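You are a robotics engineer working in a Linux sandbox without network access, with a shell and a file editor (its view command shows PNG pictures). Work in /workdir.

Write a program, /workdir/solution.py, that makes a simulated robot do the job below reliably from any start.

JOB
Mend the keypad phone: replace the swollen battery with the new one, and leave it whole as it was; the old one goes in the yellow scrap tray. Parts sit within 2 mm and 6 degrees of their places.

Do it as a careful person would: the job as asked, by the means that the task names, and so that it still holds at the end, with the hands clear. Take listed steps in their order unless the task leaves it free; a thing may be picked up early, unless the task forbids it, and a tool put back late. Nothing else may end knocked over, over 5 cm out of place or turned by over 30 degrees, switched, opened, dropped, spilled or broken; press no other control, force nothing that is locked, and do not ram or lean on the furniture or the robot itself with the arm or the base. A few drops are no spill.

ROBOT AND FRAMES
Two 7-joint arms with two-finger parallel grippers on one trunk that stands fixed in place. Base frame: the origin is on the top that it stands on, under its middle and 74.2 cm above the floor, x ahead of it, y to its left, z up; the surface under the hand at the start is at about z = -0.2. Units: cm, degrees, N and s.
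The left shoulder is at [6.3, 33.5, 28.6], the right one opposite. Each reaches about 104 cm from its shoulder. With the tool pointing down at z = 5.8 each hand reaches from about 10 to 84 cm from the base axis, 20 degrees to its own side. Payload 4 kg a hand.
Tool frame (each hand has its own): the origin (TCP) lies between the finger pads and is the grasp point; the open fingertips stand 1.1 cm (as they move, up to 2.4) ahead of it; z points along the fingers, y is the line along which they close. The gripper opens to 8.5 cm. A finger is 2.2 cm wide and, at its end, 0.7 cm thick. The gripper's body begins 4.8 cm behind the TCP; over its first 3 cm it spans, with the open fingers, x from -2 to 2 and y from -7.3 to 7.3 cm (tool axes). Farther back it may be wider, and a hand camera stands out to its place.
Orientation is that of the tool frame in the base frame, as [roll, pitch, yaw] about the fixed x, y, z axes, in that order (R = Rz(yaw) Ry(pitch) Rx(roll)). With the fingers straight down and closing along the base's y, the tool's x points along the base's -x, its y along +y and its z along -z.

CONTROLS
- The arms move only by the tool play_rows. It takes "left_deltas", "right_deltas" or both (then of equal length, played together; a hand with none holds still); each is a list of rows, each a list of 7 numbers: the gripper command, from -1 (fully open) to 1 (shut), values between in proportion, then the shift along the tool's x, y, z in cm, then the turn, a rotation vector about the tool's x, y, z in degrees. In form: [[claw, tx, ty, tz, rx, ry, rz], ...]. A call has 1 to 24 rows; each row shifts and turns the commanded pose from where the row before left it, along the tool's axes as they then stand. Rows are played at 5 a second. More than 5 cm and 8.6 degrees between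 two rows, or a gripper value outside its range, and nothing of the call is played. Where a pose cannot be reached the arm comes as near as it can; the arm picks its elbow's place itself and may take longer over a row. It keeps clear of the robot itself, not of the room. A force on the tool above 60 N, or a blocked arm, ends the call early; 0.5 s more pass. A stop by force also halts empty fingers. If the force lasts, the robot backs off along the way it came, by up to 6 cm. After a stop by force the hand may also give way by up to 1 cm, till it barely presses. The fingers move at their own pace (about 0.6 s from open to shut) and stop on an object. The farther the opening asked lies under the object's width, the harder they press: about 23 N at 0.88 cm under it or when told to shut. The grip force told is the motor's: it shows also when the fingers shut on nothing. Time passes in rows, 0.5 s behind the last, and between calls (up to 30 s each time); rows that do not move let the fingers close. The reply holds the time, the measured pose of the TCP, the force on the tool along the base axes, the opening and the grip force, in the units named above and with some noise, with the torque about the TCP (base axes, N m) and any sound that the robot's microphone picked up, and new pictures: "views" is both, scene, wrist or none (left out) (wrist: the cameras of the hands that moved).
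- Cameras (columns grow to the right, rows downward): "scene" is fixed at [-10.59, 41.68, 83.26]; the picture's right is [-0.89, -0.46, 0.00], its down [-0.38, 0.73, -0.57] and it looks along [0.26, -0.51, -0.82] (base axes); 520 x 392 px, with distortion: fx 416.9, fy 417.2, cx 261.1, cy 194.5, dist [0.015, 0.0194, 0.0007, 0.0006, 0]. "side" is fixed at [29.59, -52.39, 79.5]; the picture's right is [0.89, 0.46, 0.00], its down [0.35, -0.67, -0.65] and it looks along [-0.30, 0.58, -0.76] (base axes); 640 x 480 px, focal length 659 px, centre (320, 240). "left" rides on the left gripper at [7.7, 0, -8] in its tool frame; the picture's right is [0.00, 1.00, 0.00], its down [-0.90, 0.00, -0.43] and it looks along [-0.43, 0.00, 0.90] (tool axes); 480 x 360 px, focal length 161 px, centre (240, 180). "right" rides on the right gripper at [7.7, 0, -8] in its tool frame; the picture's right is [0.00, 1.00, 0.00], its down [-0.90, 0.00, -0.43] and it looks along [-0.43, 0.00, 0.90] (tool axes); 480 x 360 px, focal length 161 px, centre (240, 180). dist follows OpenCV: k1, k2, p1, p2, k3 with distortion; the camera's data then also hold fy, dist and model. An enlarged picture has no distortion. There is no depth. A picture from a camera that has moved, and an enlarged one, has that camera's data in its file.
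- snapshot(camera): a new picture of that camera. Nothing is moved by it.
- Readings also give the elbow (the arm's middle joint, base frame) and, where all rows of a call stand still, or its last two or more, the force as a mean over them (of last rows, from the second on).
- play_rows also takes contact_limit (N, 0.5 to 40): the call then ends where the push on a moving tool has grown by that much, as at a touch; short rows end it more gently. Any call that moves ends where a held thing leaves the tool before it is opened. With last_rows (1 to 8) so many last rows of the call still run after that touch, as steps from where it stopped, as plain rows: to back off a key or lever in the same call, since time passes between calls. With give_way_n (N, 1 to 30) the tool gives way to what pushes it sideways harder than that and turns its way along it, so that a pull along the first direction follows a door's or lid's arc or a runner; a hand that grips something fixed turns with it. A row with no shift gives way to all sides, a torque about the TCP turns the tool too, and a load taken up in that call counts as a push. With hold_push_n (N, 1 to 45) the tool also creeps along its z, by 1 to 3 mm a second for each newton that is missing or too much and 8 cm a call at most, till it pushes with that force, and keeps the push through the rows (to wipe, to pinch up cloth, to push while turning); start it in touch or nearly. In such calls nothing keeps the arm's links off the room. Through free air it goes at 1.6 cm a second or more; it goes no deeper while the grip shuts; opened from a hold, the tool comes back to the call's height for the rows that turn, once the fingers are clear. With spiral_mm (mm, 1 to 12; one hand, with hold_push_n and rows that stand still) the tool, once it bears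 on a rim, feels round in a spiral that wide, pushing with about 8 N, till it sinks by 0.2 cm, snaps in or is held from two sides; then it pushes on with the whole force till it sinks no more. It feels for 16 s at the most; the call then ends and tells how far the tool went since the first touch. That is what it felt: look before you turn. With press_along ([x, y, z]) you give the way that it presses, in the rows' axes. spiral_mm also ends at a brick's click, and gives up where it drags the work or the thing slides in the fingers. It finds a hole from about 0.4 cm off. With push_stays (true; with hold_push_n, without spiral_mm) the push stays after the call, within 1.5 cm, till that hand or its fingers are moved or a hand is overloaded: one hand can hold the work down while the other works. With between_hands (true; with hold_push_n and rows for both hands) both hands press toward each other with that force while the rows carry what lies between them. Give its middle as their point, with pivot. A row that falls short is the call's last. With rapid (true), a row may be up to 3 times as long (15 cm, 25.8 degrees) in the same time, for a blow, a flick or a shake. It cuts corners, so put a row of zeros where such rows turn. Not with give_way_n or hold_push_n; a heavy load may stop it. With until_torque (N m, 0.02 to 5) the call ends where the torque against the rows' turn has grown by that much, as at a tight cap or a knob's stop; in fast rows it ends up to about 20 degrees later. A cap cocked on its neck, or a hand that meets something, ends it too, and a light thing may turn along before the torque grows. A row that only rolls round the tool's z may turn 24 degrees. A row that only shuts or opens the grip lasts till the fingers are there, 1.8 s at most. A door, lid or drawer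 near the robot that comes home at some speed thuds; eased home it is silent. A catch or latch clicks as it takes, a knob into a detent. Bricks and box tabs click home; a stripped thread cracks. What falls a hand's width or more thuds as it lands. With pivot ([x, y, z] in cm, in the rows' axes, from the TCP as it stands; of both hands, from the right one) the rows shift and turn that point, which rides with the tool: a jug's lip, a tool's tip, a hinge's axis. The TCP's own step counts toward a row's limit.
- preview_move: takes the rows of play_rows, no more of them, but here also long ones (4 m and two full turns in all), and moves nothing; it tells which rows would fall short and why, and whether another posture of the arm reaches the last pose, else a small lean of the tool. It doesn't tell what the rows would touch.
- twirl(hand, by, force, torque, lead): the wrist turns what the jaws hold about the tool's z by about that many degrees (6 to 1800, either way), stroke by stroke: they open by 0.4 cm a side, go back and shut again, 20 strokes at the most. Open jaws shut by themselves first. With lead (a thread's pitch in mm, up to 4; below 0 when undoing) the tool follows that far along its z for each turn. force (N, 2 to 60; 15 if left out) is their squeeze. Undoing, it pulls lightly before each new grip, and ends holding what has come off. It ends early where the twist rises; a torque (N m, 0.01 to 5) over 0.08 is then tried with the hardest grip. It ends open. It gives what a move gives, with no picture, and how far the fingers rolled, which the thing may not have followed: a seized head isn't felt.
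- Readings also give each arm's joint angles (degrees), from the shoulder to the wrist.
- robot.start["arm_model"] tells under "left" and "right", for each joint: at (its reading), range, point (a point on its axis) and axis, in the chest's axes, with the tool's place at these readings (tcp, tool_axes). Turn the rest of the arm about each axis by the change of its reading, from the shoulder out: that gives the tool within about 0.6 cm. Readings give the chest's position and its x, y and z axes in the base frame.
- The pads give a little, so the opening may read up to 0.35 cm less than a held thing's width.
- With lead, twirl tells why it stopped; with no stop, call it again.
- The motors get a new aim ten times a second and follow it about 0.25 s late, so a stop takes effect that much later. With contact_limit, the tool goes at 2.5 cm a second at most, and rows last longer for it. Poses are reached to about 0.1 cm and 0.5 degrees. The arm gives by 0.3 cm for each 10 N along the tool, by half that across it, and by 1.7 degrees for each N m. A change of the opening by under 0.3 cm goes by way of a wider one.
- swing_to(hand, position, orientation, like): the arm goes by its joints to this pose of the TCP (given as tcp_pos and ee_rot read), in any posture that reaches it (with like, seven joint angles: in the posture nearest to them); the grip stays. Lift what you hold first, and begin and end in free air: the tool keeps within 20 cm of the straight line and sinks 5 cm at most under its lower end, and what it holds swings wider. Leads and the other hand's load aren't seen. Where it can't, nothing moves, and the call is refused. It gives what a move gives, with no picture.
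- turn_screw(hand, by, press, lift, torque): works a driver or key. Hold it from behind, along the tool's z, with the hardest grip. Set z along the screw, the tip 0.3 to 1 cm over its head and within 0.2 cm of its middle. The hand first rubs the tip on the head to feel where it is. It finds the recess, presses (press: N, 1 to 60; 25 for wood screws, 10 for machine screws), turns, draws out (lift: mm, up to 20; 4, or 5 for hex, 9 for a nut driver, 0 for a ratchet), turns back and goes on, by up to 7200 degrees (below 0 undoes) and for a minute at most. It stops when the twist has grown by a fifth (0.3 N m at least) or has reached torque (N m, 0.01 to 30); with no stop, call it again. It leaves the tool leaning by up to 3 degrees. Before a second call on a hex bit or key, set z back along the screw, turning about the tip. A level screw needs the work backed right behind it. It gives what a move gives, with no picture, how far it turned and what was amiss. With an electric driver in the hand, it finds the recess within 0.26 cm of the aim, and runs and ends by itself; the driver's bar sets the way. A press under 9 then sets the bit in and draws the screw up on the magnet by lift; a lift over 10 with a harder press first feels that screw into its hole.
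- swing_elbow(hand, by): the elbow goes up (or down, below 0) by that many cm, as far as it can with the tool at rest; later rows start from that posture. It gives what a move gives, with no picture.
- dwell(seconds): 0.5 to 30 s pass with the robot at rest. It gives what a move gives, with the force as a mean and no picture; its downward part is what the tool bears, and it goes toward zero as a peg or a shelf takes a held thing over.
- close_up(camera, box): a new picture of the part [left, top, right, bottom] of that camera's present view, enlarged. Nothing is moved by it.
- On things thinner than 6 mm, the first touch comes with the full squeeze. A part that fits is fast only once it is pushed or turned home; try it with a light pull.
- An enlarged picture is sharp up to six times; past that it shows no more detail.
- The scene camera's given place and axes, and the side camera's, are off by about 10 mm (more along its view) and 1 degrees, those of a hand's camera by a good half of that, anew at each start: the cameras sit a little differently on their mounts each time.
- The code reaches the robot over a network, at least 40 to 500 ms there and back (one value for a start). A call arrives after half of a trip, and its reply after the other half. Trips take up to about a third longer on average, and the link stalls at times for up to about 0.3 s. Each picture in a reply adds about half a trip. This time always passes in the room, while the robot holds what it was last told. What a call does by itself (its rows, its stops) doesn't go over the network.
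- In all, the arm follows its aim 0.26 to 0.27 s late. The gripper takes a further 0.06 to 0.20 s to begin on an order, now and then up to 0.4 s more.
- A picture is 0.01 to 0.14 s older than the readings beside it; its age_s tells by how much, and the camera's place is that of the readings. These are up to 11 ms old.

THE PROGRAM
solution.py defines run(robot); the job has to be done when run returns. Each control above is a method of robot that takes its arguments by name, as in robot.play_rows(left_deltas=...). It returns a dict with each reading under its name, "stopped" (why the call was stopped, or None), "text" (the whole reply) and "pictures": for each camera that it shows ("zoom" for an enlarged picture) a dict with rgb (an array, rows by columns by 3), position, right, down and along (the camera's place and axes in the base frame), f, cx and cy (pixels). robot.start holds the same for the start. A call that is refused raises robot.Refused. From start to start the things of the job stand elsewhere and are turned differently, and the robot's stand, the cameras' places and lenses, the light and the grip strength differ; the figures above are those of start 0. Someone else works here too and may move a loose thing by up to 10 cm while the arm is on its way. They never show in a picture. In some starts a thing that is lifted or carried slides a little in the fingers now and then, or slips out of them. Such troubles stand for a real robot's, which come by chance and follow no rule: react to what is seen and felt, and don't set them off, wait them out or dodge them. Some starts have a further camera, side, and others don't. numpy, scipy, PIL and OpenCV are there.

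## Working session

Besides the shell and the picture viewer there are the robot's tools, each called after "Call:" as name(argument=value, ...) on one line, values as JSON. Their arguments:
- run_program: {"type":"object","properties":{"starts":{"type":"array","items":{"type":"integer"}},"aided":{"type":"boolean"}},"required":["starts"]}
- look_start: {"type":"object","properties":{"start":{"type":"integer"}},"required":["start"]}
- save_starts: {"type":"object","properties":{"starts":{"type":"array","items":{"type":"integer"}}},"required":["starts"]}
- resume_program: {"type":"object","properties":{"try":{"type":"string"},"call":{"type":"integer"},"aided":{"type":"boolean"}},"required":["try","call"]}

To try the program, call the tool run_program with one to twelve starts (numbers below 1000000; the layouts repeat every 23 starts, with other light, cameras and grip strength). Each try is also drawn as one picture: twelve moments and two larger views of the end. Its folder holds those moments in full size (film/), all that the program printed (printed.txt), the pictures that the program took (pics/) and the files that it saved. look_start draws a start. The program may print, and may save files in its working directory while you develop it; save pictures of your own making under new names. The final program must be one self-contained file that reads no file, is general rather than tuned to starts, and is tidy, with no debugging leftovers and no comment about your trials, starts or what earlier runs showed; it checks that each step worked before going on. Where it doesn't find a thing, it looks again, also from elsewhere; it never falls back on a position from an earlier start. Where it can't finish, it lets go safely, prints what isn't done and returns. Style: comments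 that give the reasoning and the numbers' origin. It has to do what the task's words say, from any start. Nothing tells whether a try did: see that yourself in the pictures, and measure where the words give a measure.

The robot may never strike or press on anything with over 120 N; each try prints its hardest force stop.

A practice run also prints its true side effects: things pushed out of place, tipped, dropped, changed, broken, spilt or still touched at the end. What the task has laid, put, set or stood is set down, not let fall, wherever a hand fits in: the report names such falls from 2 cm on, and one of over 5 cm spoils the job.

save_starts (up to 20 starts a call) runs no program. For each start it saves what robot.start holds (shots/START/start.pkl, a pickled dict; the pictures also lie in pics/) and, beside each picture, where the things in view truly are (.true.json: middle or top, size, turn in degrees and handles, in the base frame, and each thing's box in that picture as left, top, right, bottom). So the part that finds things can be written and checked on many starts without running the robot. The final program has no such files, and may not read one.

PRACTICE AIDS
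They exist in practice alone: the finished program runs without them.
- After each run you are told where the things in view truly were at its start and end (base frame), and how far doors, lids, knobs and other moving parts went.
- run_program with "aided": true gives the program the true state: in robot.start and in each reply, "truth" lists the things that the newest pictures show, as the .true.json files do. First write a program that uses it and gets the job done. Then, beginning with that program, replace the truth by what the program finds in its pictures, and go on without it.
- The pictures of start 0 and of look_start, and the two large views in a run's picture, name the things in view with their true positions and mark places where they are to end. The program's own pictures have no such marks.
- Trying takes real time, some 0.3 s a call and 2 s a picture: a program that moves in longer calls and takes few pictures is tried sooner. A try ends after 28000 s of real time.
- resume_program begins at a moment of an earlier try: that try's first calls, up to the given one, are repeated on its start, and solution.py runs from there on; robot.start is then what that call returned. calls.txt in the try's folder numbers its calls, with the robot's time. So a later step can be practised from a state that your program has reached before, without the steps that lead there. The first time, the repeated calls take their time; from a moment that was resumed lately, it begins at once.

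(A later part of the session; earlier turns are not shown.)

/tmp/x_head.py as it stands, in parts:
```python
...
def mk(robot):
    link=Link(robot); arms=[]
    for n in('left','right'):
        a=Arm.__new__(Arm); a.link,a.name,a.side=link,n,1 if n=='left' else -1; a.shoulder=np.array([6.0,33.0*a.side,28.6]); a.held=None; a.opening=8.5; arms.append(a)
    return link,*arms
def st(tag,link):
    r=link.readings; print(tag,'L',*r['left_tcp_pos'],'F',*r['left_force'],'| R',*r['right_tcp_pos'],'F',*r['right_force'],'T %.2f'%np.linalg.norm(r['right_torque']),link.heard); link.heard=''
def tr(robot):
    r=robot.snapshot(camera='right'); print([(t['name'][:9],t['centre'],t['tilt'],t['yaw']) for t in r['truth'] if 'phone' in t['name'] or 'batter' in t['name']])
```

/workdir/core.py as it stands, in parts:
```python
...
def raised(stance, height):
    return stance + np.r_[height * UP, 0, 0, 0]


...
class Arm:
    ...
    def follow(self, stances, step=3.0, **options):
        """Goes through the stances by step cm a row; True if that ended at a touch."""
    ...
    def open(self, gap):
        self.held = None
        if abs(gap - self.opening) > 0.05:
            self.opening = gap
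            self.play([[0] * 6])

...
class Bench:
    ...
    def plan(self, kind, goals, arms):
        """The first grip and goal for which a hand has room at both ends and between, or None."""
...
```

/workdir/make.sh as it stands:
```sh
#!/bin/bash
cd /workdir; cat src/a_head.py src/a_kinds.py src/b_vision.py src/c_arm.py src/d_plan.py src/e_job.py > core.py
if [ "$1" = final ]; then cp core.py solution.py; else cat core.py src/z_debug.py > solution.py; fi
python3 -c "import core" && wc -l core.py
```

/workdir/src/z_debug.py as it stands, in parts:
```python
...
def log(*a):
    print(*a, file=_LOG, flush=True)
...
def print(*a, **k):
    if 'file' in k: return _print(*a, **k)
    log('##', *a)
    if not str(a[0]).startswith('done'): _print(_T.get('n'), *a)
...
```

```bash
cd /workdir && ./make.sh final && cat /tmp/l.sh && ls runs | tail -15 && bash /tmp/l.sh 031_start64 60 135 230
```

```text
1312 core.py
#!/bin/bash
# run from to
awk -v a=$2 -v b=$3 '/^  [0-9]+ /{n=$1} n>=a&&n<=b' /workdir/runs/$1/log.txt | sed -e 's/ hardest press.*//' -e 's/ play_//' -e 's/|J.*|ex/|ex/' -e 's/stopped in row \([0-9]*\) ([a-z]* hand):/\1/' | cut -c1-${4:-170}
030_start60
030_start61
030_start62
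030_start63
030_start74
031_start54
031_start57
031_start58
031_start62
031_start64
031_start65
031_start66
031_start67
031_start68
031_start74
  60 LOOK #22 phone
    SEE phone (16.51 -4.73 0.07 | 0.0 -0.0 -115.3) TRUE (16.6 -4.8 0.0 | tilt 0 yaw -115.0) match 0.99 signs [1.   0.38]
    FIT phone (16.52 -4.74 0.00 | 0.0 -0.0 -115.3) from (16.51 -4.73 0.00 | 0.0 0.0 -115.3) TRUE (16.6 -4.8 0.0 | tilt 0 yaw -115.0) match 0.99 shows 0.26
  61 LOOK #23 scrap tray
    SEE scrap tray (6.65 17.34 -0.03 | -0.0 0.0 -78.3) TRUE (6.8 17.1 0.0 | tilt 0 yaw -78.0) match 0.92 signs [0.98]
    FIT scrap tray (6.65 17.31 -0.00 | -0.0 0.0 -78.4) from (6.65 17.34 0.00 | 0.0 0.0 -78.3) TRUE (6.8 17.1 0.0 | tilt 0 yaw -78.0) match 0.95 shows 0.54
  62 122s r 16.8 -2.08 26.13 | 179.7 0.0 179.9 |F 0.6 |g 5.73 0.0 |ex 8 
  63 125s r 15.05 -7.44 9.35 | 179.9 -0.3 -115.1 |F -0.5 |g 5.73 0.1 |ex 13 
  64 LOOK #24 phone
    SEE phone (16.52 -4.86 0.06 | 0.0 0.0 -115.3) TRUE (16.6 -4.8 0.0 | tilt 0 yaw -115.0) match 0.99 signs [1.   0.52]
    FIT phone (16.53 -4.84 0.00 | 0.0 0.0 -115.3) from (16.52 -4.86 0.00 | 0.0 0.0 -115.3) TRUE (16.6 -4.8 0.0 | tilt 0 yaw -115.0) match 0.99 shows 0.09
  65 128s r 15.4 -7.63 5.51 | -179.8 0.0 -115.2 |F 0.1 |g 5.73 0.0 |ex 16 
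  66 129s r 15.39 -7.53 5.56 | -179.8 0.1 -115.3 |F -0.1 |g 5.73 0.0 |ex 16 
  67 130s r 15.27 -7.59 5.66 | -179.8 0.1 -115.3 |F -0.2 |g 5.73 0.1 |ex 16 
  68 134s r 15.24 -7.51 3.21 | 179.5 -0.1 -115.3 |F 0.1 |g 5.73 0.0 |ex 17 
  69 135s r 15.24 -7.51 3.25 | 179.4 0.0 -115.3 |F 1.5 |g 4.58 20.7 |ex 17  heard: snap
  70 136s l 27.96 35.0 27.01 | -179.8 0.1 0.1 |F -0.4 |g 2.64 0.0 |ex 0 
  71 140s l swing 19.46 11.44 19.36 | -179.9 33.0 64.8 |F 0.8 |g 2.64 0.0 |ex 8 
  72 148s l 18.49 -0.54 6.85 | -179.9 33.0 64.7 |F 0.0 |g 2.64 0.1 |ex 26 
  73 150s l 18.18 -1.52 5.12 | -179.9 33.0 64.7 |F -0.1 |g 2.64 0.0 |ex 27 
  74 151s l 18.15 -1.38 4.91 | -179.9 33.0 64.7 |F -0.2 |g 2.64 0.0 |ex 27 
  75 152s l 18.05 -1.52 4.53 | -179.9 33.0 64.7 |F -0.1 |g 2.64 0.0 |ex 27 
  76 154s l 18.04 -1.53 4.28 | -179.9 33.0 64.7 |F -1.1 |g 2.64 0.1 |ex 27 
  77 155s l 18.08 -1.53 4.28 | 180.0 33.0 64.7 |F 1.0 |g 2.64 0.0 |ex 27 2 touch
    LOWER -0.031930776515202375 0.0s
  78 156s l 18.09 -1.54 4.26 | 179.8 33.2 64.6 |F 14.4 |g 2.65 0.3 |ex 27 
  79 158s l 18.09 -1.53 4.26 | 179.8 33.4 64.6 |F 16.1 |g 2.65 0.4 |ex 27 
  80 159s l 18.09 -1.53 4.26 | 179.8 33.4 64.6 |F 16.0 |g 2.65 0.5 |ex 27 
  81 160s l 18.11 -1.54 4.26 | 179.9 33.4 64.6 |F 21.0 |g 2.65 1.4 |ex 27 
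    HOLD_DOWN 0.8124999999999999 0.0s
  82 161s r 15.22 -7.48 3.69 | 179.5 0.0 -115.3 |F 0.5 |g 4.58 21.6 |ex 16  heard: pop
  83 164s l 18.08 -1.51 4.39 | 180.0 33.0 64.7 |F -0.1 |g 2.64 0.2 |ex 27 
  84 168s l 19.49 11.41 19.23 | 179.7 33.0 64.8 |F 0.1 |g 2.64 0.0 |ex 8 
  85 171s l swing 28.02 35.0 26.99 | 180.0 0.0 0.0 |F 0.7 |g 2.64 0.1 |ex 0 
    SPARE_PLACE (16.25 7.00 0.00 | 0.0 0.0 -115.3) 1.6s
  86 174s r 15.28 -7.47 4.65 | 179.5 0.0 -115.3 |F -0.3 |g 4.58 21.1 |ex 17 
  87 178s r 15.57 5.83 4.66 | 179.5 -0.1 -115.2 |F 0.3 |g 4.58 20.5 |ex 18 
  88 180s r 15.67 5.75 4.62 | 179.6 0.0 -115.3 |F 1.8 |g 4.58 21.0 |ex 18 4 touch
    LOWER 2.3100182741676165 0.0s
## the cover did not come down on a flat place
    SPARE_PLACE (16.25 7.00 0.00 | 0.0 0.0 -115.3) 0.1s
  89 181s r 15.63 5.76 5.19 | 179.5 -0.1 -115.2 |F 0.8 |g 4.58 20.9 |ex 18 
  90 182s r 15.63 5.75 5.18 | 179.5 -0.1 -115.2 |F -0.6 |g 4.58 20.7 |ex 18 
  91 184s r 15.65 5.7 4.64 | 179.5 0.0 -115.3 |F 1.2 |g 4.58 21.0 |ex 18 7 touch
    LOWER 2.330018274167616 0.0s
  92 186s r 15.64 5.72 4.6 | 179.5 0.0 -115.3 |F 2.4 |g 4.58 21.4 |ex 18 4 touch
    LOWER 2.2924102282249184 0.0s
  93 187s r 15.64 5.73 4.59 | 179.5 0.0 -115.3 |F 0.1 |g 5.56 0.1 |ex 18 
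  94 189s r 15.78 5.75 10.59 | 179.5 0.1 -115.3 |F -0.3 |g 5.56 0.1 |ex 17 
  95 192s r 17.01 -2.14 26.24 | -180.0 -0.1 179.9 |F -0.4 |g 5.56 0.1 |ex 9 
  96 LOOK #25 scrap tray
    SEE scrap tray (6.62 17.34 -0.04 | -0.0 0.0 -78.3) TRUE (6.8 17.1 0.0 | tilt 0 yaw -78.0) match 0.89 signs [0.98]
    FIT scrap tray (6.62 17.31 -0.00 | -0.0 0.0 -78.3) from (6.62 17.34 0.00 | 0.0 0.0 -78.3) TRUE (6.8 17.1 0.0 | tilt 0 yaw -78.0) match 0.95 shows 0.53
  97 LOOK #26 new battery
    SEE new battery (12.37 -16.98 1.22 | 0.0 0.0 -89.9) TRUE (12.5 -17.0 1.2 | tilt 0 yaw -90.0) match 1.00 signs [0.99 1.   0.  ]
    FIT new battery (12.37 -16.99 1.20 | 0.0 0.0 -89.9) from (12.37 -16.98 1.20 | 0.0 0.0 -89.9) TRUE (12.5 -17.0 1.2 | tilt 0 yaw -90.0) match 1.00 shows 0.15
  98 LOOK #27 open phone
    SEE open phone None TRUE (17.2 4.2 0.0 | tilt 0 yaw -95.0) 
  99 LOOK #28 cover
    SEE cover (15.89 7.17 1.51 | 0.0 0.0 -115.8) TRUE (16.1 7.1 0.8 | tilt 11 yaw -116.0) match 0.80 signs [1.]
## done: take the cover off
  100 196s r 17.02 -1.92 25.94 | -179.9 -0.2 -179.8 |F -0.2 |g 5.53 0.1 |ex 9 
  101 LOOK #29 scrap tray
    SEE scrap tray (6.65 17.33 -0.05 | -0.0 0.0 -78.3) TRUE (6.8 17.1 0.0 | tilt 0 yaw -78.0) match 0.87 signs [0.98]
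    FIT scrap tray (6.66 17.28 -0.00 | -0.0 0.0 -78.4) from (6.65 17.33 0.00 | 0.0 0.0 -78.3) TRUE (6.8 17.1 0.0 | tilt 0 yaw -78.0) match 0.94 shows 0.53
  102 LOOK #30 scrap tray
    IS_SCRAPPED False 0.6s
  103 LOOK #31 open phone
    SEE open phone None TRUE (17.2 4.2 0.0 | tilt 0 yaw -95.0) 
  104 200s r 16.92 -1.99 25.93 | -179.9 -0.2 179.7 |F 0.0 |g 5.54 0.1 |ex 9 
  105 LOOK #32 None
  106 LOOK #33 open phone
    SEE open phone (16.93 4.26 0.36 | 0.0 -0.0 -95.0) TRUE (17.2 4.2 0.0 | tilt 0 yaw -95.0) match 0.70 signs [1.  0.4]
    FIT open phone (17.03 4.25 0.00 | 0.0 -0.0 -95.2) from (16.93 4.26 0.00 | 0.0 0.0 -95.0) TRUE (17.2 4.2 0.0 | tilt 0 yaw -95.0) match 0.71 shows 0.10
  107 LOOK #34 swollen battery
    SEE swollen battery (16.91 2.71 0.89 | 0.0 -0.0 -95.2) TRUE (17.0 2.7 0.9 | tilt 0 yaw -95.0) match 0.77 signs [0.64 0.95]
    FIT swollen battery (16.91 2.70 0.90 | 0.0 -0.0 -95.2) from (16.91 2.71 0.90 | 0.0 0.0 -95.2) TRUE (17.0 2.7 0.9 | tilt 0 yaw -95.0) match 0.77 shows 0.24
    PLAN None 0.0s
    PLAN_DRAG ('left', '(1.32 0.00 3.00 | 180.0 0.0 30.0)', '(17.25 -6.00 0.00 | 0.0 0.0 -95.2)') 2.0s
  108 208s r 19.96 -1.92 21.85 | -180.0 0.1 179.7 |F 0.2 |g 5.54 0.0 |ex 10 
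  109 214s r swing 27.96 -35.0 26.99 | -179.8 -0.1 0.0 |F -0.1 |g 5.56 0.1 |ex 0 
  110 215s l 28.02 34.98 26.98 | -179.9 0.0 0.0 |F -1.0 |g 8.49 0.0 |ex 0 
  111 222s l swing 17.0 1.95 26.02 | 179.8 0.0 -179.9 |F 0.0 |g 8.49 0.0 |ex 8 
  112 223s l 17.0 1.96 26.0 | 179.8 -0.1 -179.9 |F -0.6 |g 1.0 0.0 |ex 8 
  113 227s l 16.87 1.45 9.91 | -180.0 -0.3 -65.1 |F 0.1 |g 1.0 0.0 |ex 9 
  114 230s l 16.76 1.4 5.13 | -180.0 0.0 -65.3 |F 0.7 |g 1.0 0.1 |ex 10 
  115 231s l 16.85 1.27 4.81 | -180.0 0.0 -65.3 |F 0.8 |g 1.0 0.2 |ex 10 
  116 232s l 16.81 1.37 4.55 | -180.0 0.0 -65.3 |F 1.0 |g 1.0 0.1 |ex 10 
  117 234s l 16.77 1.43 4.21 | 180.0 0.0 -65.4 |F -0.3 |g 1.0 0.0 |ex 10 
  118 235s l 16.78 1.37 3.95 | -180.0 0.0 -64.8 |F 0.7 |g 1.0 0.0 |ex 11 3 touch
    LOWER 0.05000002253587699 0.0s
  119 241s l 17.07 -5.63 3.92 | -179.9 0.1 -64.9 |F 5.6 |g 1.0 0.8 |ex 10 
  120 243s l 17.18 -7.35 3.94 | -179.9 0.1 -64.8 |F 5.5 |g 1.0 0.2 |ex 9 
  121 245s l 17.28 -7.34 9.76 | -180.0 -0.1 -64.8 |F -0.4 |g 1.0 0.0 |ex 8 
  122 249s l 16.96 1.82 26.07 | 180.0 -0.1 179.8 |F -0.2 |g 1.0 0.1 |ex 8 
  123 LOOK #35 swollen battery
    SEE swollen battery (17.45 -6.04 0.80 | 0.0 0.0 -95.3) TRUE (17.4 -5.9 0.9 | tilt 0 yaw -95.0) match 0.74 signs [0.53 1.  ]
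    PLAN ('right', '(-0.00 -0.00 2.48 | 180.0 0.0 180.0)', '(6.66 17.28 0.40 | 0.0 0.0 -125.3)') 0.2s
  124 251s l 19.96 2.09 21.92 | 179.8 -0.3 180.0 |F 0.0 |g 1.0 0.1 |ex 10 
  125 257s l swing 27.97 34.96 26.99 | 179.9 0.2 -0.1 |F 0.8 |g 1.0 0.1 |ex 0 
  126 258s r 27.97 -34.99 26.99 | -179.8 0.0 0.0 |F -0.2 |g 8.52 0.0 |ex 0 
  127 264s r swing 16.96 -2.03 26.01 | 180.0 -0.3 -180.0 |F -0.2 |g 8.52 0.1 |ex 8 
  128 266s r 17.02 -1.98 26.02 | 180.0 -0.3 179.9 |F -0.4 |g 4.51 0.0 |ex 8 
  129 269s r 17.54 -6.1 9.36 | 179.5 0.1 84.8 |F -1.0 |g 4.51 0.1 |ex 9 
  130 LOOK #36 swollen battery
    SEE swollen battery (17.31 -5.98 0.76 | 0.0 0.0 -94.8) TRUE (17.4 -5.9 0.9 | tilt 0 yaw -95.0) match 0.68 signs [0.75 0.33]
  131 273s r 17.2 -5.99 4.4 | -179.9 -0.1 85.0 |F -0.3 |g 4.51 0.1 |ex 12 
  132 274s r 17.29 -5.93 3.94 | -179.8 -0.1 85.4 |F 1.2 |g 4.56 0.0 |ex 13 6 touch
## the fingers met something beside the swollen battery
  133 276s r 17.29 -5.93 3.94 | -179.8 -0.1 85.4 |F -0.3 |g 6.46 0.0 |ex 13 
  134 278s r 17.28 -6.0 9.94 | -179.8 -0.2 85.4 |F 0.2 |g 6.46 0.0 |ex 10 
  135 281s r 17.01 -1.94 26.02 | 179.9 0.1 -179.8 |F -0.4 |g 6.46 0.1 |ex 8 
```

Call:
run_program(starts=[100,101])

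```text
start 100: the program ran to its end; ended at 382 s after 207 calls; force stops 0; side effects: none; picture: runs/032_start100/film.png
truly, at the start (base frame, cm): red keypad phone middle [11.8, -4.9, 0.9], turned -97.0 degrees; new battery middle [12.5, -17.0, 1.5], turned -90.0 degrees; battery cover middle [11.6, -6.5, 1.3], turned -97.0 degrees; scrap top [9.2, 18.5, 0.4], turned -116.0 degrees; leaflet middle [33.2, 3.6, 13.1], turned -89.0 degrees; enamel mug middle [37.0, -31.0, 3.8], turned -125.0 degrees; bench supply middle [12.9, -51.5, 6.6], turned -90.0 degrees; yellow scrap tray middle [9.2, 18.5, 1.5], turned -116.0 degrees
truly, at the end (base frame, cm): red keypad phone middle [11.9, -4.9, 0.9], turned -97.0 degrees; new battery middle [11.7, -6.3, 1.2], turned -97.0 degrees; battery cover middle [11.7, -6.5, 1.3], turned -97.0 degrees; swollen battery middle [9.2, 18.4, 0.7], turned -145.0 degrees; scrap top [9.2, 18.5, 0.4], turned -116.0 degrees; enamel mug middle [37.0, -31.0, 3.8], turned -125.0 degrees; bench supply middle [12.9, -51.5, 6.6], turned -90.0 degrees; sticky notes middle [35.0, 48.0, 0.3], turned -73.0 degrees; yellow scrap tray middle [9.2, 18.5, 1.5], turned -116.0 degrees; leaflet middle [33.2, 3.6, 13.1], turned -89.0 degrees; back shell middle [4.2, 57.5, 1.4], turned -90.0 degrees; red plug middle [-5.5, -47.0, 0.3], turned 0.0 degrees
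done: find the things
done: take the cover off
done: put the swollen battery in the tray
done: put the new battery in
done: put the cover on
done: put the phone back
done: clear the hands away

start 101: the program ran to its end; ended at 425 s after 201 calls; force stops 0; side effects: none; picture: runs/032_start101/film.png
truly, at the start (base frame, cm): red keypad phone middle [13.0, -3.4, 0.9], turned -127.0 degrees; new battery middle [12.5, -17.0, 1.5], turned -90.0 degrees; battery cover middle [12.0, -4.7, 1.3], turned -127.0 degrees; scrap top [8.6, 13.8, 0.4], turned -86.0 degrees; enamel mug middle [37.0, -31.0, 3.8], turned -125.0 degrees; leaflet middle [32.8, -0.7, 13.1], turned -91.0 degrees; bench supply middle [12.9, -51.5, 6.6], turned -90.0 degrees; yellow scrap tray middle [8.6, 13.8, 1.5], turned -86.0 degrees
truly, at the end (base frame, cm): red keypad phone middle [13.0, -3.5, 0.9], turned -128.0 degrees; new battery middle [12.1, -4.7, 1.2], turned -128.0 degrees; battery cover middle [12.0, -4.7, 1.3], turned -128.0 degrees; swollen battery middle [8.7, 13.8, 0.7], turned -145.0 degrees; scrap top [8.6, 13.8, 0.4], turned -86.0 degrees; enamel mug middle [37.0, -31.0, 3.8], turned -125.0 degrees; bench supply middle [12.9, -51.5, 6.6], turned -90.0 degrees; sticky notes middle [35.0, 48.0, 0.3], turned -73.0 degrees; yellow scrap tray middle [8.6, 13.8, 1.5], turned -86.0 degrees; leaflet middle [32.9, -0.6, 13.1], turned -91.0 degrees; back shell middle [4.2, 57.5, 1.4], turned -90.0 degrees; red plug middle [-5.5, -47.0, 0.3], turned 0.0 degrees
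done: find the things
done: take the cover off
done: put the swollen battery in the tray
done: put the new battery in
done: put the cover on
done: put the phone back
done: clear the hands away
```

```bash
cd /workdir && ls runs/031_start64 runs/031_start64/film && cat /tmp/show.py && sed -n 84,92p runs/031_start64/calls.txt | cut -c1-400; python3 /tmp/show.py 031_start64 24 27 28 33
```

```text
runs/031_start64:
calls.txt
film
film.png
log.txt
pics
printed.txt
shots.pkl
solution.py

runs/031_start64/film:
00_0s.png
01_30s.png
02_59s.png
03_83s.png
04_109s.png
05_137s.png
06_168s.png
07_214s.png
08_273s.png
09_339s.png
10_422s.png
11_511s.png
import sys,pickle; sys.path.insert(0,'/workdir')
from core import *
import core
KINDS={k.name:k for k in (PHONE,OPEN_PHONE,COVER,NEW_BATTERY,OLD_BATTERY,TRAY)}
def load(run):
    S=pickle.load(open(f'/workdir/runs/{run}/shots.pkl','rb'))
    for s in S: s['pic']['rgb']=cv2.imdecode(s['pic']['rgb'],1)
    return S
def view(s): return View(s['pic'],s['tool'],s['gap'],s['mount'])
def draw(s,fits=None,img=None,k=1):
    v=view(s); im=(s['pic']['rgb'][...,::-1] if img is None else img).copy(); im=cv2.resize(im,None,fx=k,fy=k,interpolation=cv2.INTER_CUBIC)
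    for name,pose in (s['fits'] if fits is None else fits):
        if pose is None: continue
        for p in v.project(apply(pose,v.outline(KINDS[name],pose)[0])): cv2.circle(im,tuple(int(x) for x in p*k),1,(0,255,0),-1)
    return im
def sheet(ims,cols=3,w=480,out='/tmp/m.png'):
    ims=[cv2.resize(i,(w,w*3//4),interpolation=cv2.INTER_AREA) for i in ims]
    ims+= [0*ims[0]]*(-len(ims)%cols)
    cv2.imwrite(out,np.vstack([np.hstack(ims[i:i+cols]) for i in range(0,len(ims),cols)]))
if __name__=='__main__':
    S=load(sys.argv[1]); ims=[]
    for n in sys.argv[2:]:
        im=draw(S[int(n)]); cv2.putText(im,n,(5,25),0,.9,(255,255,255),2); ims.append(im)
    sheet(ims,cols=min(3,len(ims)) if len(ims)!=4 else 2,w=480 if len(ims)>4 or len(ims)==3 else 640)
84 167.7 s play_rows
85 171.3 s swing_to
86 174.3 s play_rows
87 178.1 s play_rows
88 179.5 s play_rows
89 180.9 s play_rows
90 182.4 s play_rows
91 184.5 s play_rows
92 186.0 s play_rows
```

View /tmp/m.png

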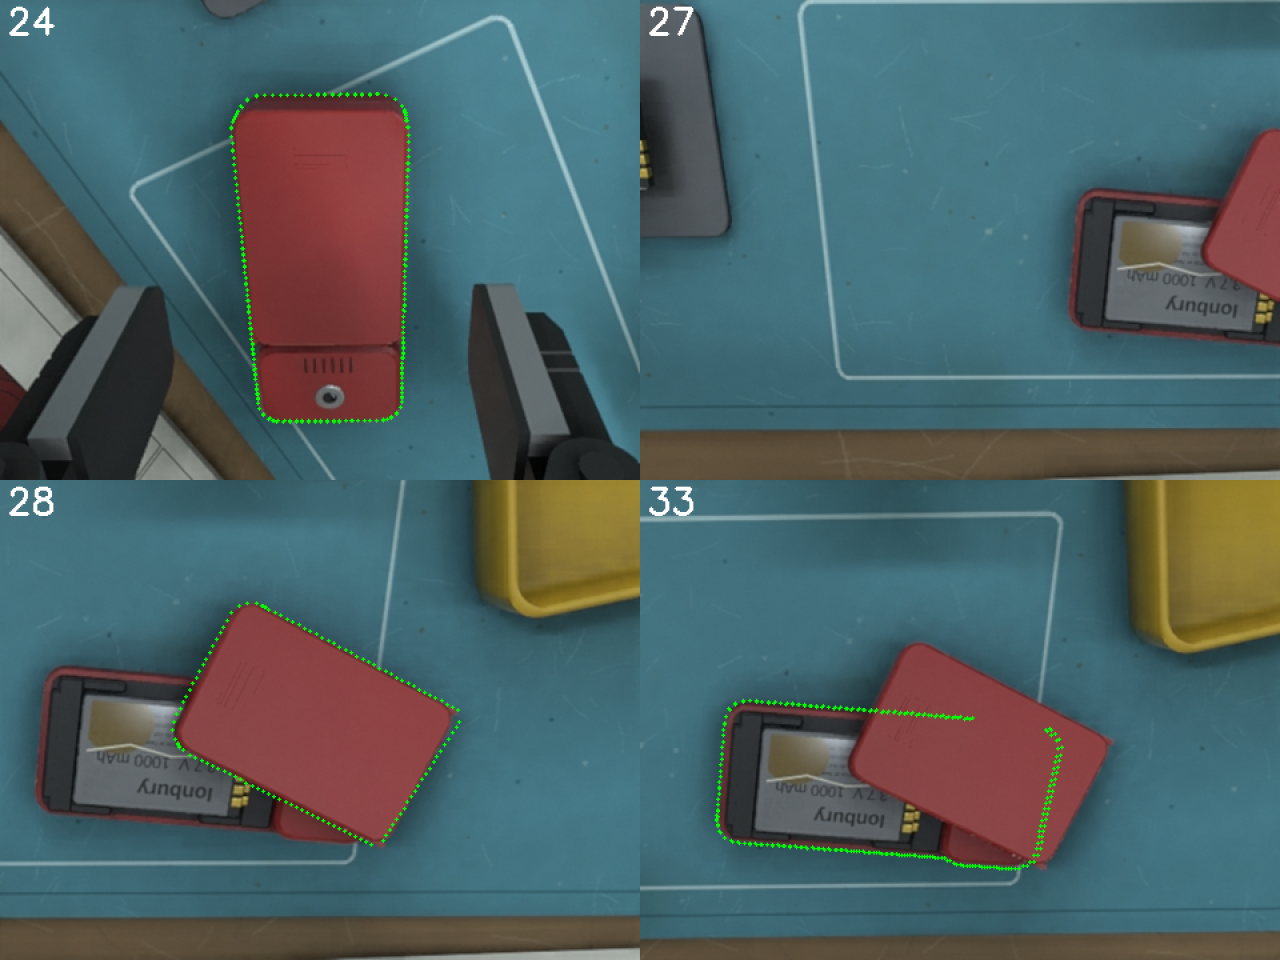

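```bash
cd /workdir && grep -n "heard" runs/031_start64/log.txt | cut -c1-200; cat /tmp/x_head.py; cat /tmp/x.py | head -50; cp solution.py /tmp/fallback_solution.py
```

```text
50:  34 71s l play_ 13.59 4.48 2.53 | -180.0 0.1 63.1 |F 0.6 |g 4.6 21.1 |J 89 33 18 135 -38 16 -98 |ex 7  heard: pop
102:  69 135s r play_ 15.24 -7.51 3.25 | 179.4 0.0 -115.3 |F 1.5 |g 4.58 20.7 |J 60 30 -11 138 25 12 149 |ex 17  heard: snap
117:  82 161s r play_ 15.22 -7.48 3.69 | 179.5 0.0 -115.3 |F 0.5 |g 4.58 21.6 |J 59 30 -12 138 25 13 149 |ex 16  heard: pop
np.set_printoptions(precision=2,suppress=True,linewidth=200)
def mk(robot):
    link=Link(robot); arms=[]
    for n in('left','right'):
        a=Arm.__new__(Arm); a.link,a.name,a.side=link,n,1 if n=='left' else -1; a.shoulder=np.array([6.0,33.0*a.side,28.6]); a.held=None; a.opening=8.5; arms.append(a)
    return link,*arms
def st(tag,link):
    r=link.readings; print(tag,'L',*r['left_tcp_pos'],'F',*r['left_force'],'| R',*r['right_tcp_pos'],'F',*r['right_force'],'T %.2f'%np.linalg.norm(r['right_torque']),link.heard); link.heard=''
def tr(robot):
    r=robot.snapshot(camera='right'); print([(t['name'][:9],t['centre'],t['tilt'],t['yaw']) for t in r['truth'] if 'phone' in t['name'] or 'batter' in t['name']])
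def run(robot):
    link,left,right=mk(robot); left.opening=1.6; right.opening=3.6
    ph=pose_of(16.65,-4.85,yaw=-115.5)
    def trial(xh,gap,H):
        left.nudge(.6*UP); left.open(gap)
        h=left.stance_for(ph@pose_of(xh,0,1.7,180,33,180)@pose_of(-1.1,0,-2.4))
        left.settle(raised(h,.5),.1); t=left.lower(h,3); link.heard=''; out=[]
        try:
            d=left.hold_down(H)
            for i in range(8):
                r=link.call('dwell',seconds=1); out.append('%.0f%s%s'%(r['left_force'][2],'!' if r['stopped'] else '',link.heard.replace('heard: ','')));link.heard=''
                if r['left_force'][2]<H/2: d=0;break
        except Setback as e: out.append('STOP'); d=0
        print(xh,gap,H,'touch %.2f'%t,*out,'R',link.readings['right_force']); left.nudge((d+.1)*UP)
    for a in((-3.7,1.6,14),(-3.7,1.6,19),(-3.7,1.6,25),(-3.2,1.6,19),(-3.2,1.6,25),(-3.2,.3,19),(-3.2,.3,25),(-3.2,2.6,25)): trial(*a)
    tr(robot)
```

```bash
cd /workdir && cat > /tmp/x_run.py <<'EOF'
def run(robot):
    link,left,right=mk(robot); right.opening=3.6
    st('start',link); tr(robot); robot.snapshot(camera='scene')
    right.follow([raised(right.stance,0.95)],step=0.4); st('lift',link); tr(robot)
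    s=right.stance
    for i in range(4):
        right.follow([right.stance+[0.07,3.3,0,0,0,0]],step=1.5); st('carry',link); tr(robot)
EOF
cat core.py /tmp/x_head.py | sed '/^def run(robot):$/,$!b' > /dev/null; python3 - <<'EOF'
core=open('/workdir/core.py').read(); h=open('/tmp/x_head.py').read(); r=open('/tmp/x_run.py').read()
h=h[:h.index('def run(robot)')] if 'def run(robot)' in h else h
open('/workdir/solution.py','w').write(core+'\n'+h+'\n'+r)
EOF
tail -22 solution.py
```

```text
                print(setback)
            return
        print('done:', name)

np.set_printoptions(precision=2,suppress=True,linewidth=200)
def mk(robot):
    link=Link(robot); arms=[]
    for n in('left','right'):
        a=Arm.__new__(Arm); a.link,a.name,a.side=link,n,1 if n=='left' else -1; a.shoulder=np.array([6.0,33.0*a.side,28.6]); a.held=None; a.opening=8.5; arms.append(a)
    return link,*arms
def st(tag,link):
    r=link.readings; print(tag,'L',*r['left_tcp_pos'],'F',*r['left_force'],'| R',*r['right_tcp_pos'],'F',*r['right_force'],'T %.2f'%np.linalg.norm(r['right_torque']),link.heard); link.heard=''
def tr(robot):
    r=robot.snapshot(camera='right'); print([(t['name'][:9],t['centre'],t['tilt'],t['yaw']) for t in r['truth'] if 'phone' in t['name'] or 'batter' in t['name']])

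def run(robot):
    link,left,right=mk(robot); right.opening=3.6
    st('start',link); tr(robot); robot.snapshot(camera='scene')
    right.follow([raised(right.stance,0.95)],step=0.4); st('lift',link); tr(robot)
    s=right.stance
    for i in range(4):
        right.follow([right.stance+[0.07,3.3,0,0,0,0]],step=1.5); st('carry',link); tr(robot)
```

Call:
resume_program(try="031_start64", call=85, aided=true)

```text
start 64: the program ran to its end; ended at 178 s after 12 calls; force stops 0; side effects: kp door is still touched; picture: runs/033_start64/film.png
truly, at the start (base frame, cm): red keypad phone middle [12.1, 1.7, 0.9], turned -117.0 degrees; new battery middle [12.5, -17.0, 1.5], turned -90.0 degrees; battery cover middle [11.3, 0.2, 1.3], turned -117.0 degrees; scrap top [6.8, 17.1, 0.4], turned -78.0 degrees; leaflet middle [34.4, -0.5, 13.1], turned -88.0 degrees; enamel mug middle [37.0, -31.0, 3.8], turned -125.0 degrees; sticky notes middle [35.0, 48.0, 0.3], turned -73.0 degrees
truly, at the end (base frame, cm): red keypad phone middle [16.6, -4.7, 0.9], turned -115.0 degrees; new battery middle [12.5, -17.0, 1.5], turned -90.0 degrees; battery cover middle [16.1, 7.0, 2.5], turned -115.0 degrees; swollen battery middle [15.9, -6.1, 1.2], turned -115.0 degrees; scrap top [6.8, 17.1, 0.4], turned -78.0 degrees; yellow scrap tray middle [6.8, 17.1, 1.5], turned -78.0 degrees; leaflet middle [34.4, -0.5, 13.1], turned -88.0 degrees; sticky notes middle [35.0, 48.0, 0.3], turned -73.0 degrees; back shell middle [4.2, 57.5, 1.4], turned -90.0 degrees; enamel mug middle [37.0, -31.0, 3.8], turned -125.0 degrees
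start L 28.02 35.04 26.99 F 0.0 -0.1 -0.2 | R 15.28 -7.56 3.65 F 0.0 -0.4 0.0 T 0.04 
[('red keypa', [16.6, -4.7, 0.9], 0, -115.0), ('new batte', [12.5, -17.0, 1.5], 0, -90.0), ('battery c', [15.9, -6.3, 1.7], 0, -115.0)]
lift L 28.02 35.01 26.98 F -0.2 0.1 -0.5 | R 15.31 -7.47 4.57 F 0.2 0.6 -0.1 T 0.03 
[('red keypa', [16.6, -4.7, 0.9], 0, -115.0), ('new batte', [12.5, -17.0, 1.5], 0, -90.0), ('battery c', [15.9, -6.2, 2.4], 4, -115.0)]
carry L 28.01 35.01 26.98 F 0.2 -0.2 -0.4 | R 15.23 -4.27 4.55 F 0.1 0.1 0.5 T 0.02 
[('red keypa', [16.6, -4.7, 0.9], 0, -115.0), ('new batte', [12.5, -17.0, 1.5], 0, -90.0), ('battery c', [15.8, -3.0, 2.4], 4, -115.0), ('swollen b', [15.9, -6.1, 1.2], 0, -115.0)]
carry L 28.01 35.01 26.98 F 0.6 -0.3 -0.6 | R 15.38 -0.99 4.68 F 0.2 0.3 0.2 T 0.05 
[('red keypa', [16.6, -4.7, 0.9], 0, -115.0), ('new batte', [12.5, -17.0, 1.5], 0, -90.0), ('battery c', [16.0, 0.3, 2.6], 4, -115.0), ('swollen b', [15.9, -6.1, 1.2], 0, -115.0)]
carry L 28.01 35.02 26.98 F 0.5 -0.3 -0.1 | R 15.42 2.36 4.7 F -0.3 0.2 -0.6 T 0.02 
[('red keypa', [16.6, -4.7, 0.9], 0, -115.0), ('new batte', [12.5, -17.0, 1.5], 0, -90.0), ('battery c', [16.0, 3.6, 2.6], 4, -115.0), ('swollen b', [15.9, -6.1, 1.2], 0, -115.0)]
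carry L 28.01 35.01 26.98 F 0.0 -0.7 0.1 | R 15.52 5.76 4.64 F -0.1 0.3 -1.4 T 0.03 
[('red keypa', [16.6, -4.7, 0.9], 0, -115.0), ('new batte', [12.5, -17.0, 1.5], 0, -90.0), ('battery c', [16.1, 7.0, 2.5], 4, -115.0), ('swollen b', [15.9, -6.1, 1.2], 0, -115.0)]
```

```bash
cd /workdir && cat > /tmp/mkx.py <<'EOF'
core=open('/workdir/core.py').read(); h=open('/tmp/x_head.py').read(); r=open('/tmp/x_run.py').read()
h=h[:h.index('def run(robot)')] if 'def run(robot)' in h else h
open('/workdir/solution.py','w').write(core+'\n'+h+'\n'+r)
EOF
cat > /tmp/x_run.py <<'EOF'
def run(robot):
    link,left,right=mk(robot); right.opening=3.6
    st('start',link); tr(robot); robot.snapshot(camera='scene')
    robot.close_up(camera='scene',box=[150,100,350,250])
EOF
python3 /tmp/mkx.py
```

```text
(no output)
```

Call:
resume_program(try="031_start64", call=87, aided=true)

```text
start 64: the program ran to its end; ended at 177 s after 3 calls; force stops 0; side effects: kp door is still touched; picture: runs/034_start64/film.png
truly, at the start (base frame, cm): red keypad phone middle [12.1, 1.7, 0.9], turned -117.0 degrees; new battery middle [12.5, -17.0, 1.5], turned -90.0 degrees; battery cover middle [11.3, 0.2, 1.3], turned -117.0 degrees; scrap top [6.8, 17.1, 0.4], turned -78.0 degrees; leaflet middle [34.4, -0.5, 13.1], turned -88.0 degrees; enamel mug middle [37.0, -31.0, 3.8], turned -125.0 degrees; sticky notes middle [35.0, 48.0, 0.3], turned -73.0 degrees
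truly, at the end (base frame, cm): red keypad phone middle [16.6, -4.7, 0.9], turned -115.0 degrees; new battery middle [12.5, -17.0, 1.5], turned -90.0 degrees; battery cover middle [16.2, 7.0, 2.5], turned -115.0 degrees; swollen battery middle [15.9, -6.1, 1.2], turned -115.0 degrees; scrap top [6.8, 17.1, 0.4], turned -78.0 degrees; yellow scrap tray middle [6.8, 17.1, 1.5], turned -78.0 degrees; leaflet middle [34.4, -0.5, 13.1], turned -88.0 degrees; sticky notes middle [35.0, 48.0, 0.3], turned -73.0 degrees; back shell middle [4.2, 57.5, 1.4], turned -90.0 degrees; enamel mug middle [37.0, -31.0, 3.8], turned -125.0 degrees
start L 28.01 35.01 26.98 F 0.0 -0.1 -0.2 | R 15.63 5.71 4.54 F -0.1 -0.5 -0.1 T 0.03 
[('red keypa', [16.6, -4.7, 0.9], 0, -115.0), ('new batte', [12.5, -17.0, 1.5], 0, -90.0), ('battery c', [16.2, 7.0, 2.4], 4, -115.0), ('swollen b', [15.9, -6.1, 1.2], 0, -115.0)]
```

```bash
cd /workdir && cp /tmp/fallback_solution.py solution.py; grep -n "heard\|##" runs/031_start66/log.txt | cut -c1-150 | head -30; bash /tmp/l.sh 031_start66 95 135 190
```

```text
40:## done: find the things
112:  77 145s r play_ 15.52 -7.53 3.69 | 179.9 0.3 -114.6 |F 0.7 |g 4.61 22.8 |J 60 29 -12 138 26 13 149 |ex 16  heard: pop
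129:## done: take the cover off
154:## the swollen battery slipped out of the fingers
191:## there is no free way for the swollen battery
231:## there is no free way for the swollen battery
271:## there is no free way for the swollen battery
310:## there is no free way for the swollen battery
349:## there is no free way for the swollen battery
350:## Giving up (6 attempts failed). Not done: put the swollen battery in the tray; put the new battery in; put the cover on; put the phone back; cle
  95 179s r 17.07 -2.08 25.97 | -179.5 0.0 -180.0 |F 1.0 |g 4.51 0.0 |ex 9 
  96 182s r 16.15 -6.04 9.35 | 179.8 0.1 -114.5 |F 0.4 |g 4.51 0.1 |ex 15 
  97 LOOK #30 swollen battery
    SEE swollen battery (16.22 -6.26 0.87 | -0.0 0.0 -114.3) TRUE (16.2 -6.1 0.9 | tilt 0 yaw -114.0) match 1.00 signs [0.89 0.75]
    FIT swollen battery (16.22 -6.27 0.90 | -0.0 -0.0 -114.3) from (16.22 -6.26 0.90 | 0.0 0.0 -114.3) TRUE (16.2 -6.1 0.9 | tilt 0 yaw -114.0) match 1.00 shows 0.49
  98 185s r 16.3 -6.28 4.63 | 179.8 0.1 -114.0 |F -1.0 |g 4.51 0.0 |ex 17 
  99 188s r 16.08 -6.24 3.36 | -179.7 -0.1 -114.5 |F 0.5 |g 4.51 0.1 |ex 17 
  100 189s r 16.25 -6.24 3.35 | 179.8 0.1 -114.5 |F 0.3 |g 4.51 0.0 |ex 17 
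  101 190s r 16.25 -6.24 3.37 | 179.8 0.2 -114.5 |F 1.2 |g 3.42 21.9 |ex 17 
  102 192s r 16.25 -6.19 4.77 | 179.8 0.2 -114.5 |F -0.8 |g 3.42 22.1 |ex 17 
  103 194s r 15.15 -0.92 4.76 | -180.0 0.1 -132.6 |F 0.5 |g 2.42 0.1 |ex 15 11 the held thing left the tool
## the swollen battery slipped out of the fingers
  104 196s r 15.17 -0.93 4.76 | 180.0 0.1 -132.7 |F 0.1 |g 4.32 0.1 |ex 15 
  105 198s r 15.21 -0.95 10.78 | 180.0 0.2 -132.7 |F -0.6 |g 4.32 0.1 |ex 14 
  106 200s r 16.85 -1.98 25.97 | 180.0 -0.3 -179.8 |F -0.1 |g 4.32 0.1 |ex 8 
  107 LOOK #31 scrap tray
    SEE scrap tray (8.50 19.11 -0.04 | -0.0 -0.0 86.7) TRUE (8.5 19.1 0.0 | tilt 0 yaw -93.0) match 0.79 signs [1.]
    FIT scrap tray (8.51 19.08 -0.00 | -0.0 -0.0 86.7) from (8.50 19.11 0.00 | 0.0 0.0 86.7) TRUE (8.5 19.1 0.0 | tilt 0 yaw -93.0) match 0.79 shows 0.55
  108 LOOK #32 new battery
    SEE new battery (12.54 -17.15 1.18 | 0.0 0.0 -89.9) TRUE (12.5 -17.0 1.2 | tilt 0 yaw -90.0) match 1.00 signs [0.98 1.   0.  ]
    FIT new battery (12.54 -17.13 1.20 | 0.0 0.0 -89.9) from (12.54 -17.15 1.20 | 0.0 0.0 -89.9) TRUE (12.5 -17.0 1.2 | tilt 0 yaw -90.0) match 1.00 shows 0.15
  109 LOOK #33 open phone
    SEE open phone (16.88 -4.92 0.06 | 0.0 -0.0 -114.2) TRUE (16.8 -4.8 0.0 | tilt 0 yaw -114.0) match 0.83 signs [0.78 0.32]
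    FIT open phone (16.90 -4.93 0.00 | 0.0 -0.0 -114.2) from (16.88 -4.92 0.00 | 0.0 0.0 -114.2) TRUE (16.8 -4.8 0.0 | tilt 0 yaw -114.0) match 0.83 shows 0.18
  110 LOOK #34 cover
    SEE cover (16.36 7.14 -0.04 | 0.0 -0.0 -114.5) TRUE (16.3 7.2 0.0 | tilt 0 yaw -115.0) match 0.98 signs [1.]
    FIT cover (16.36 7.13 -0.00 | 0.0 -0.0 -114.5) from (16.36 7.14 0.00 | 0.0 0.0 -114.5) TRUE (16.3 7.2 0.0 | tilt 0 yaw -115.0) match 0.98 shows 0.25
  111 LOOK #35 swollen battery
    SEE swollen battery (16.04 -3.79 1.36 | 0.0 0.0 -117.8) TRUE (16.0 -3.7 1.0 | tilt 9 yaw -117.0) match 0.79 signs [0.9  0.93]
    FIT swollen battery (16.10 -3.80 0.90 | 0.0 0.0 -117.7) from (16.04 -3.79 0.90 | 0.0 0.0 -117.8) TRUE (16.0 -3.7 1.0 | tilt 9 yaw -117.0) match 0.77 shows 0.49
  112 204s r 17.12 -1.96 25.91 | -179.9 0.4 179.8 |F -0.1 |g 4.32 0.0 |ex 8 
  113 LOOK #36 scrap tray
    SEE scrap tray (8.48 19.10 -0.02 | -0.0 -0.0 86.8) TRUE (8.5 19.1 0.0 | tilt 0 yaw -93.0) match 0.79 signs [1.]
    FIT scrap tray (8.48 19.09 -0.00 | -0.0 -0.0 86.8) from (8.48 19.10 0.00 | 0.0 0.0 86.8) TRUE (8.5 19.1 0.0 | tilt 0 yaw -93.0) match 0.78 shows 0.55
  114 LOOK #37 scrap tray
    IS_SCRAPPED False 0.6s
  115 LOOK #38 swollen battery
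    SEE swollen battery (16.01 -3.79 1.41 | 0.0 0.0 -117.9) TRUE (16.0 -3.7 1.0 | tilt 9 yaw -117.0) match 0.75 signs [0.9  0.91]
    FIT swollen battery (16.08 -3.80 0.90 | 0.0 0.0 -117.7) from (16.01 -3.79 0.90 | 0.0 0.0 -117.9) TRUE (16.0 -3.7 1.0 | tilt 9 yaw -117.0) match 0.74 shows 0.50
    PLAN ('right', '(0.00 0.00 2.48 | 180.0 0.0 0.0)', '(8.48 19.09 0.40 | 0.0 0.0 -147.7)') 0.1s
  116 207s r 17.11 -1.96 26.01 | -179.9 0.4 179.8 |F 0.3 |g 4.51 0.1 |ex 8 
  117 210s r 16.0 -3.78 9.36 | 179.9 -0.2 -117.6 |F -1.0 |g 4.51 0.1 |ex 15 
  118 LOOK #39 swollen battery
    SEE swollen battery (16.06 -3.73 1.42 | -1.3 8.7 -116.3) TRUE (16.0 -3.7 1.0 | tilt 9 yaw -117.0) match 0.84 signs [0.78 0.98]
  119 213s r 15.9 -4.26 5.07 | 178.6 8.7 -116.3 |F 0.5 |g 4.51 0.1 |ex 13 
  120 216s r 16.07 -4.16 3.99 | 178.6 8.7 -116.3 |F 1.0 |g 4.51 0.1 |ex 13 
  121 217s r 15.99 -4.06 3.87 | 178.6 8.7 -116.3 |F 0.2 |g 4.51 0.1 |ex 13 
  122 218s r 15.92 -4.12 3.87 | 178.6 8.7 -116.3 |F 1.4 |g 3.37 22.0 |ex 13 
## there is no free way for the swollen battery
    SPARE_PLACE None 82.6s
  123 250s r 15.93 -4.09 3.86 | 178.6 8.7 -116.3 |F 0.3 |g 3.37 21.7 |ex 13 3 touch
    LOWER 1.4087664656520897 0.0s
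  124 251s r 15.86 -4.03 3.88 | 178.6 8.7 -116.3 |F 0.5 |g 4.31 0.0 |ex 13 
  125 253s r 15.64 -4.9 9.77 | 178.7 8.8 -116.3 |F -0.6 |g 4.31 0.1 |ex 13 
  126 256s r 17.04 -2.09 25.92 | 179.9 0.0 -180.0 |F -0.8 |g 4.31 0.1 |ex 8 
  127 LOOK #40 scrap tray
    SEE scrap tray (8.50 19.08 -0.04 | -0.0 -0.0 86.7) TRUE (8.5 19.1 0.0 | tilt 0 yaw -93.0) match 0.78 signs [1.]
    FIT scrap tray (8.51 19.06 -0.00 | -0.0 -0.0 86.7) from (8.50 19.08 0.00 | 0.0 0.0 86.7) TRUE (8.5 19.1 0.0 | tilt 0 yaw -93.0) match 0.78 shows 0.55
  128 LOOK #41 new battery
    SEE new battery (12.55 -17.16 1.17 | 0.0 0.0 -90.0) TRUE (12.5 -17.0 1.2 | tilt 0 yaw -90.0) match 1.00 signs [0.99 1.   0.  ]
    FIT new battery (12.55 -17.15 1.20 | 0.0 0.0 -90.0) from (12.55 -17.16 1.20 | 0.0 0.0 -90.0) TRUE (12.5 -17.0 1.2 | tilt 0 yaw -90.0) match 1.00 shows 0.15
  129 LOOK #42 open phone
    SEE open phone (16.89 -4.91 0.06 | 0.0 -0.0 -114.2) TRUE (16.8 -4.8 0.0 | tilt 0 yaw -114.0) match 0.83 signs [0.78 0.3 ]
    FIT open phone (16.90 -4.91 0.00 | 0.0 -0.0 -114.2) from (16.89 -4.91 0.00 | 0.0 0.0 -114.2) TRUE (16.8 -4.8 0.0 | tilt 0 yaw -114.0) match 0.83 shows 0.18
  130 LOOK #43 cover
    SEE cover (16.36 7.12 -0.05 | 0.0 -0.0 -114.5) TRUE (16.3 7.2 0.0 | tilt 0 yaw -115.0) match 0.99 signs [1.]
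    FIT cover (16.35 7.11 -0.00 | -0.0 -0.0 -114.5) from (16.36 7.12 0.00 | 0.0 0.0 -114.5) TRUE (16.3 7.2 0.0 | tilt 0 yaw -115.0) match 0.98 shows 0.25
  131 LOOK #44 swollen battery
    SEE swollen battery (16.12 -3.83 1.39 | 0.0 0.0 -117.8) TRUE (16.1 -3.7 0.9 | tilt 11 yaw -117.0) match 0.77 signs [0.86 0.97]
    FIT swollen battery (16.19 -3.84 0.90 | 0.0 0.0 -117.6) from (16.12 -3.83 0.90 | 0.0 0.0 -117.8) TRUE (16.1 -3.7 0.9 | tilt 11 yaw -117.0) match 0.78 shows 0.46
  132 260s r 16.95 -2.04 26.01 | 180.0 0.0 -179.8 |F -0.2 |g 4.31 0.0 |ex 8 
  133 LOOK #45 scrap tray
    SEE scrap tray (8.50 19.10 -0.01 | -0.0 -0.0 86.7) TRUE (8.5 19.1 0.0 | tilt 0 yaw -93.0) match 0.79 signs [1.]
    FIT scrap tray (8.50 19.10 -0.00 | -0.0 -0.0 86.7) from (8.50 19.10 0.00 | 0.0 0.0 86.7) TRUE (8.5 19.1 0.0 | tilt 0 yaw -93.0) match 0.79 shows 0.55
  134 LOOK #46 scrap tray
    IS_SCRAPPED False 0.9s
  135 LOOK #47 swollen battery
    SEE swollen battery (16.13 -3.81 1.39 | 0.0 0.0 -117.8) TRUE (16.1 -3.7 0.9 | tilt 11 yaw -117.0) match 0.74 signs [0.86 0.97]
    FIT swollen battery (16.20 -3.81 0.90 | 0.0 0.0 -117.7) from (16.13 -3.81 0.90 | 0.0 0.0 -117.8) TRUE (16.1 -3.7 0.9 | tilt 11 yaw -117.0) match 0.78 shows 0.45
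    PLAN ('right', '(0.00 0.00 2.48 | 180.0 0.0 0.0)', '(8.50 19.10 0.40 | 0.0 0.0 -147.7)') 0.1s
```

```bash
cd /workdir && cat > /tmp/heard.py <<'EOF'
import glob,re,sys
for f in sorted(glob.glob('/workdir/runs/%s*/log.txt'%sys.argv[1])):
    out=[];plan='';step=0;closes=[]
    for l in open(f):
        if l.startswith('## done'): step+=1
        if l.strip().startswith('PLAN ('): plan=re.sub(r"[()',|]",'',l.split('PLAN')[1]).split(); plan='%s x%s p%s t%s'%(plan[0][0],plan[1],plan[5],plan[6])
        if 'heard' in l: out.append('%s@%s/s%d'%(l.split('heard: ')[1].strip(),l.split()[0],step))
        if l.strip().startswith('PLAN (') and step in(1,5): out.append('['+plan+']')
    print(f.split('/')[-2],*out)
EOF
python3 /tmp/heard.py 02; python3 /tmp/heard.py 03
```

```text
022_start46 [l x-4.65 p12.0 t180.0]
022_start48 [l x0.00 p0.0 t0.0]
023_start48 [l x0.00 p0.0 t0.0]
025_start46 [l x-4.65 p12.0 t180.0] pop@77/s1 snap@82/s1 pop@102/s1
025_start49 [l x0.00 p0.0 t0.0] pop@77/s1
026_start46 [l x-4.65 p12.0 t180.0] pop@76/s1
026_start49 [l x0.00 p0.0 t0.0] pop@76/s1
026_start51 [l x5.35 p32.0 t0.0] [l x5.35 p32.0 t0.0] [l x5.35 p32.0 t0.0]
029_start46 [l x-4.65 p12.0 t180.0] pop@78/s1 snap@169/s4 [l x-4.65 p12.0 t180.0]
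029_start49 [l x0.00 p0.0 t0.0] pop@75/s1 snap@170/s4 [l x0.00 p0.0 t0.0]
029_start51 [l x5.35 p32.0 t0.0] [l x5.35 p32.0 t0.0] [l x5.35 p32.0 t0.0]
030_start53 [l x4.65 p12.0 t0.0] pop@81/s1 snap@172/s4 [l x4.60 p0.0 t0.0]
030_start54 [l x2.00 p0.0 t0.0] pop@76/s1 snap@184/s4
030_start55 [l x-4.20 p0.0 t0.0] pop@79/s1 snap@172/s4 [l x-4.20 p0.0 t0.0]
030_start56 [l x2.00 p0.0 t0.0] pop@79/s1 snap@170/s4 [l x2.00 p0.0 t0.0]
030_start57 [l x4.65 p12.0 t0.0] pop@74/s1
030_start58 [l x4.60 p0.0 t0.0] pop@77/s1 snap@82/s1
030_start59 [l x-4.60 p0.0 t0.0] pop@80/s1 snap@195/s4 [l x-4.60 p0.0 t0.0]
030_start60 [l x5.34 p20.0 t0.0] pop@78/s1 snap@170/s4 [l x5.34 p20.0 t0.0]
030_start61 [l x0.00 p0.0 t0.0] pop@80/s1 snap@173/s4 [l x0.00 p0.0 t0.0]
030_start62 [l x2.00 p0.0 t0.0] pop@75/s1
030_start63 [l x-4.20 p0.0 t0.0] pop@72/s1 snap@164/s4 [l x-4.20 p0.0 t0.0]
030_start74 [l x5.34 p20.0 t0.0] pop@76/s1
031_start54 [l x2.00 p0.0 t0.0] pop@78/s1 snap@184/s4 [l x2.00 p0.0 t0.0]
031_start57 [l x4.65 p12.0 t0.0] pop@80/s1 snap@175/s4 [l x4.65 p12.0 t0.0]
031_start58 [l x4.60 p0.0 t0.0] pop@78/s1 snap@170/s4 [l x4.60 p0.0 t0.0] pop@193/s5
031_start62 [l x2.00 p0.0 t0.0] pop@76/s1 snap@169/s4 [l x2.00 p0.0 t0.0]
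031_start64 [l x-3.20 p0.0 t180.0] pop@34/s1 snap@69/s1 pop@82/s1
031_start65 [l x4.65 p12.0 t0.0] pop@33/s1 snap@39/s1 pop@77/s1 snap@173/s4 [l x4.65 p12.0 t0.0]
031_start66 [l x3.20 p0.0 t0.0] pop@77/s1
031_start67 [r x-3.65 p12.0 t180.0] pop@75/s1 snap@170/s4 [r x-4.65 p12.0 t180.0]
031_start68 [l x0.00 p0.0 t0.0] pop@77/s1 snap@170/s4 [l x0.00 p0.0 t0.0]
031_start74 [l x5.34 p20.0 t0.0] pop@41/s1 snap@68/s1 pop@79/s1 snap@188/s4 [l x5.34 p20.0 t0.0] pop@210/s5 snap@211/s5 pop@212/s5 [l x5.34 p20.0 t0.0] [l x5.34 p20.0 t0.0] [l x5.34 p20.0 t0.0] [l x5.34 p20.0 t0.0] [l x5.34 p20.0 t0.0] [l x5.34 p20.0 t0.0]
```

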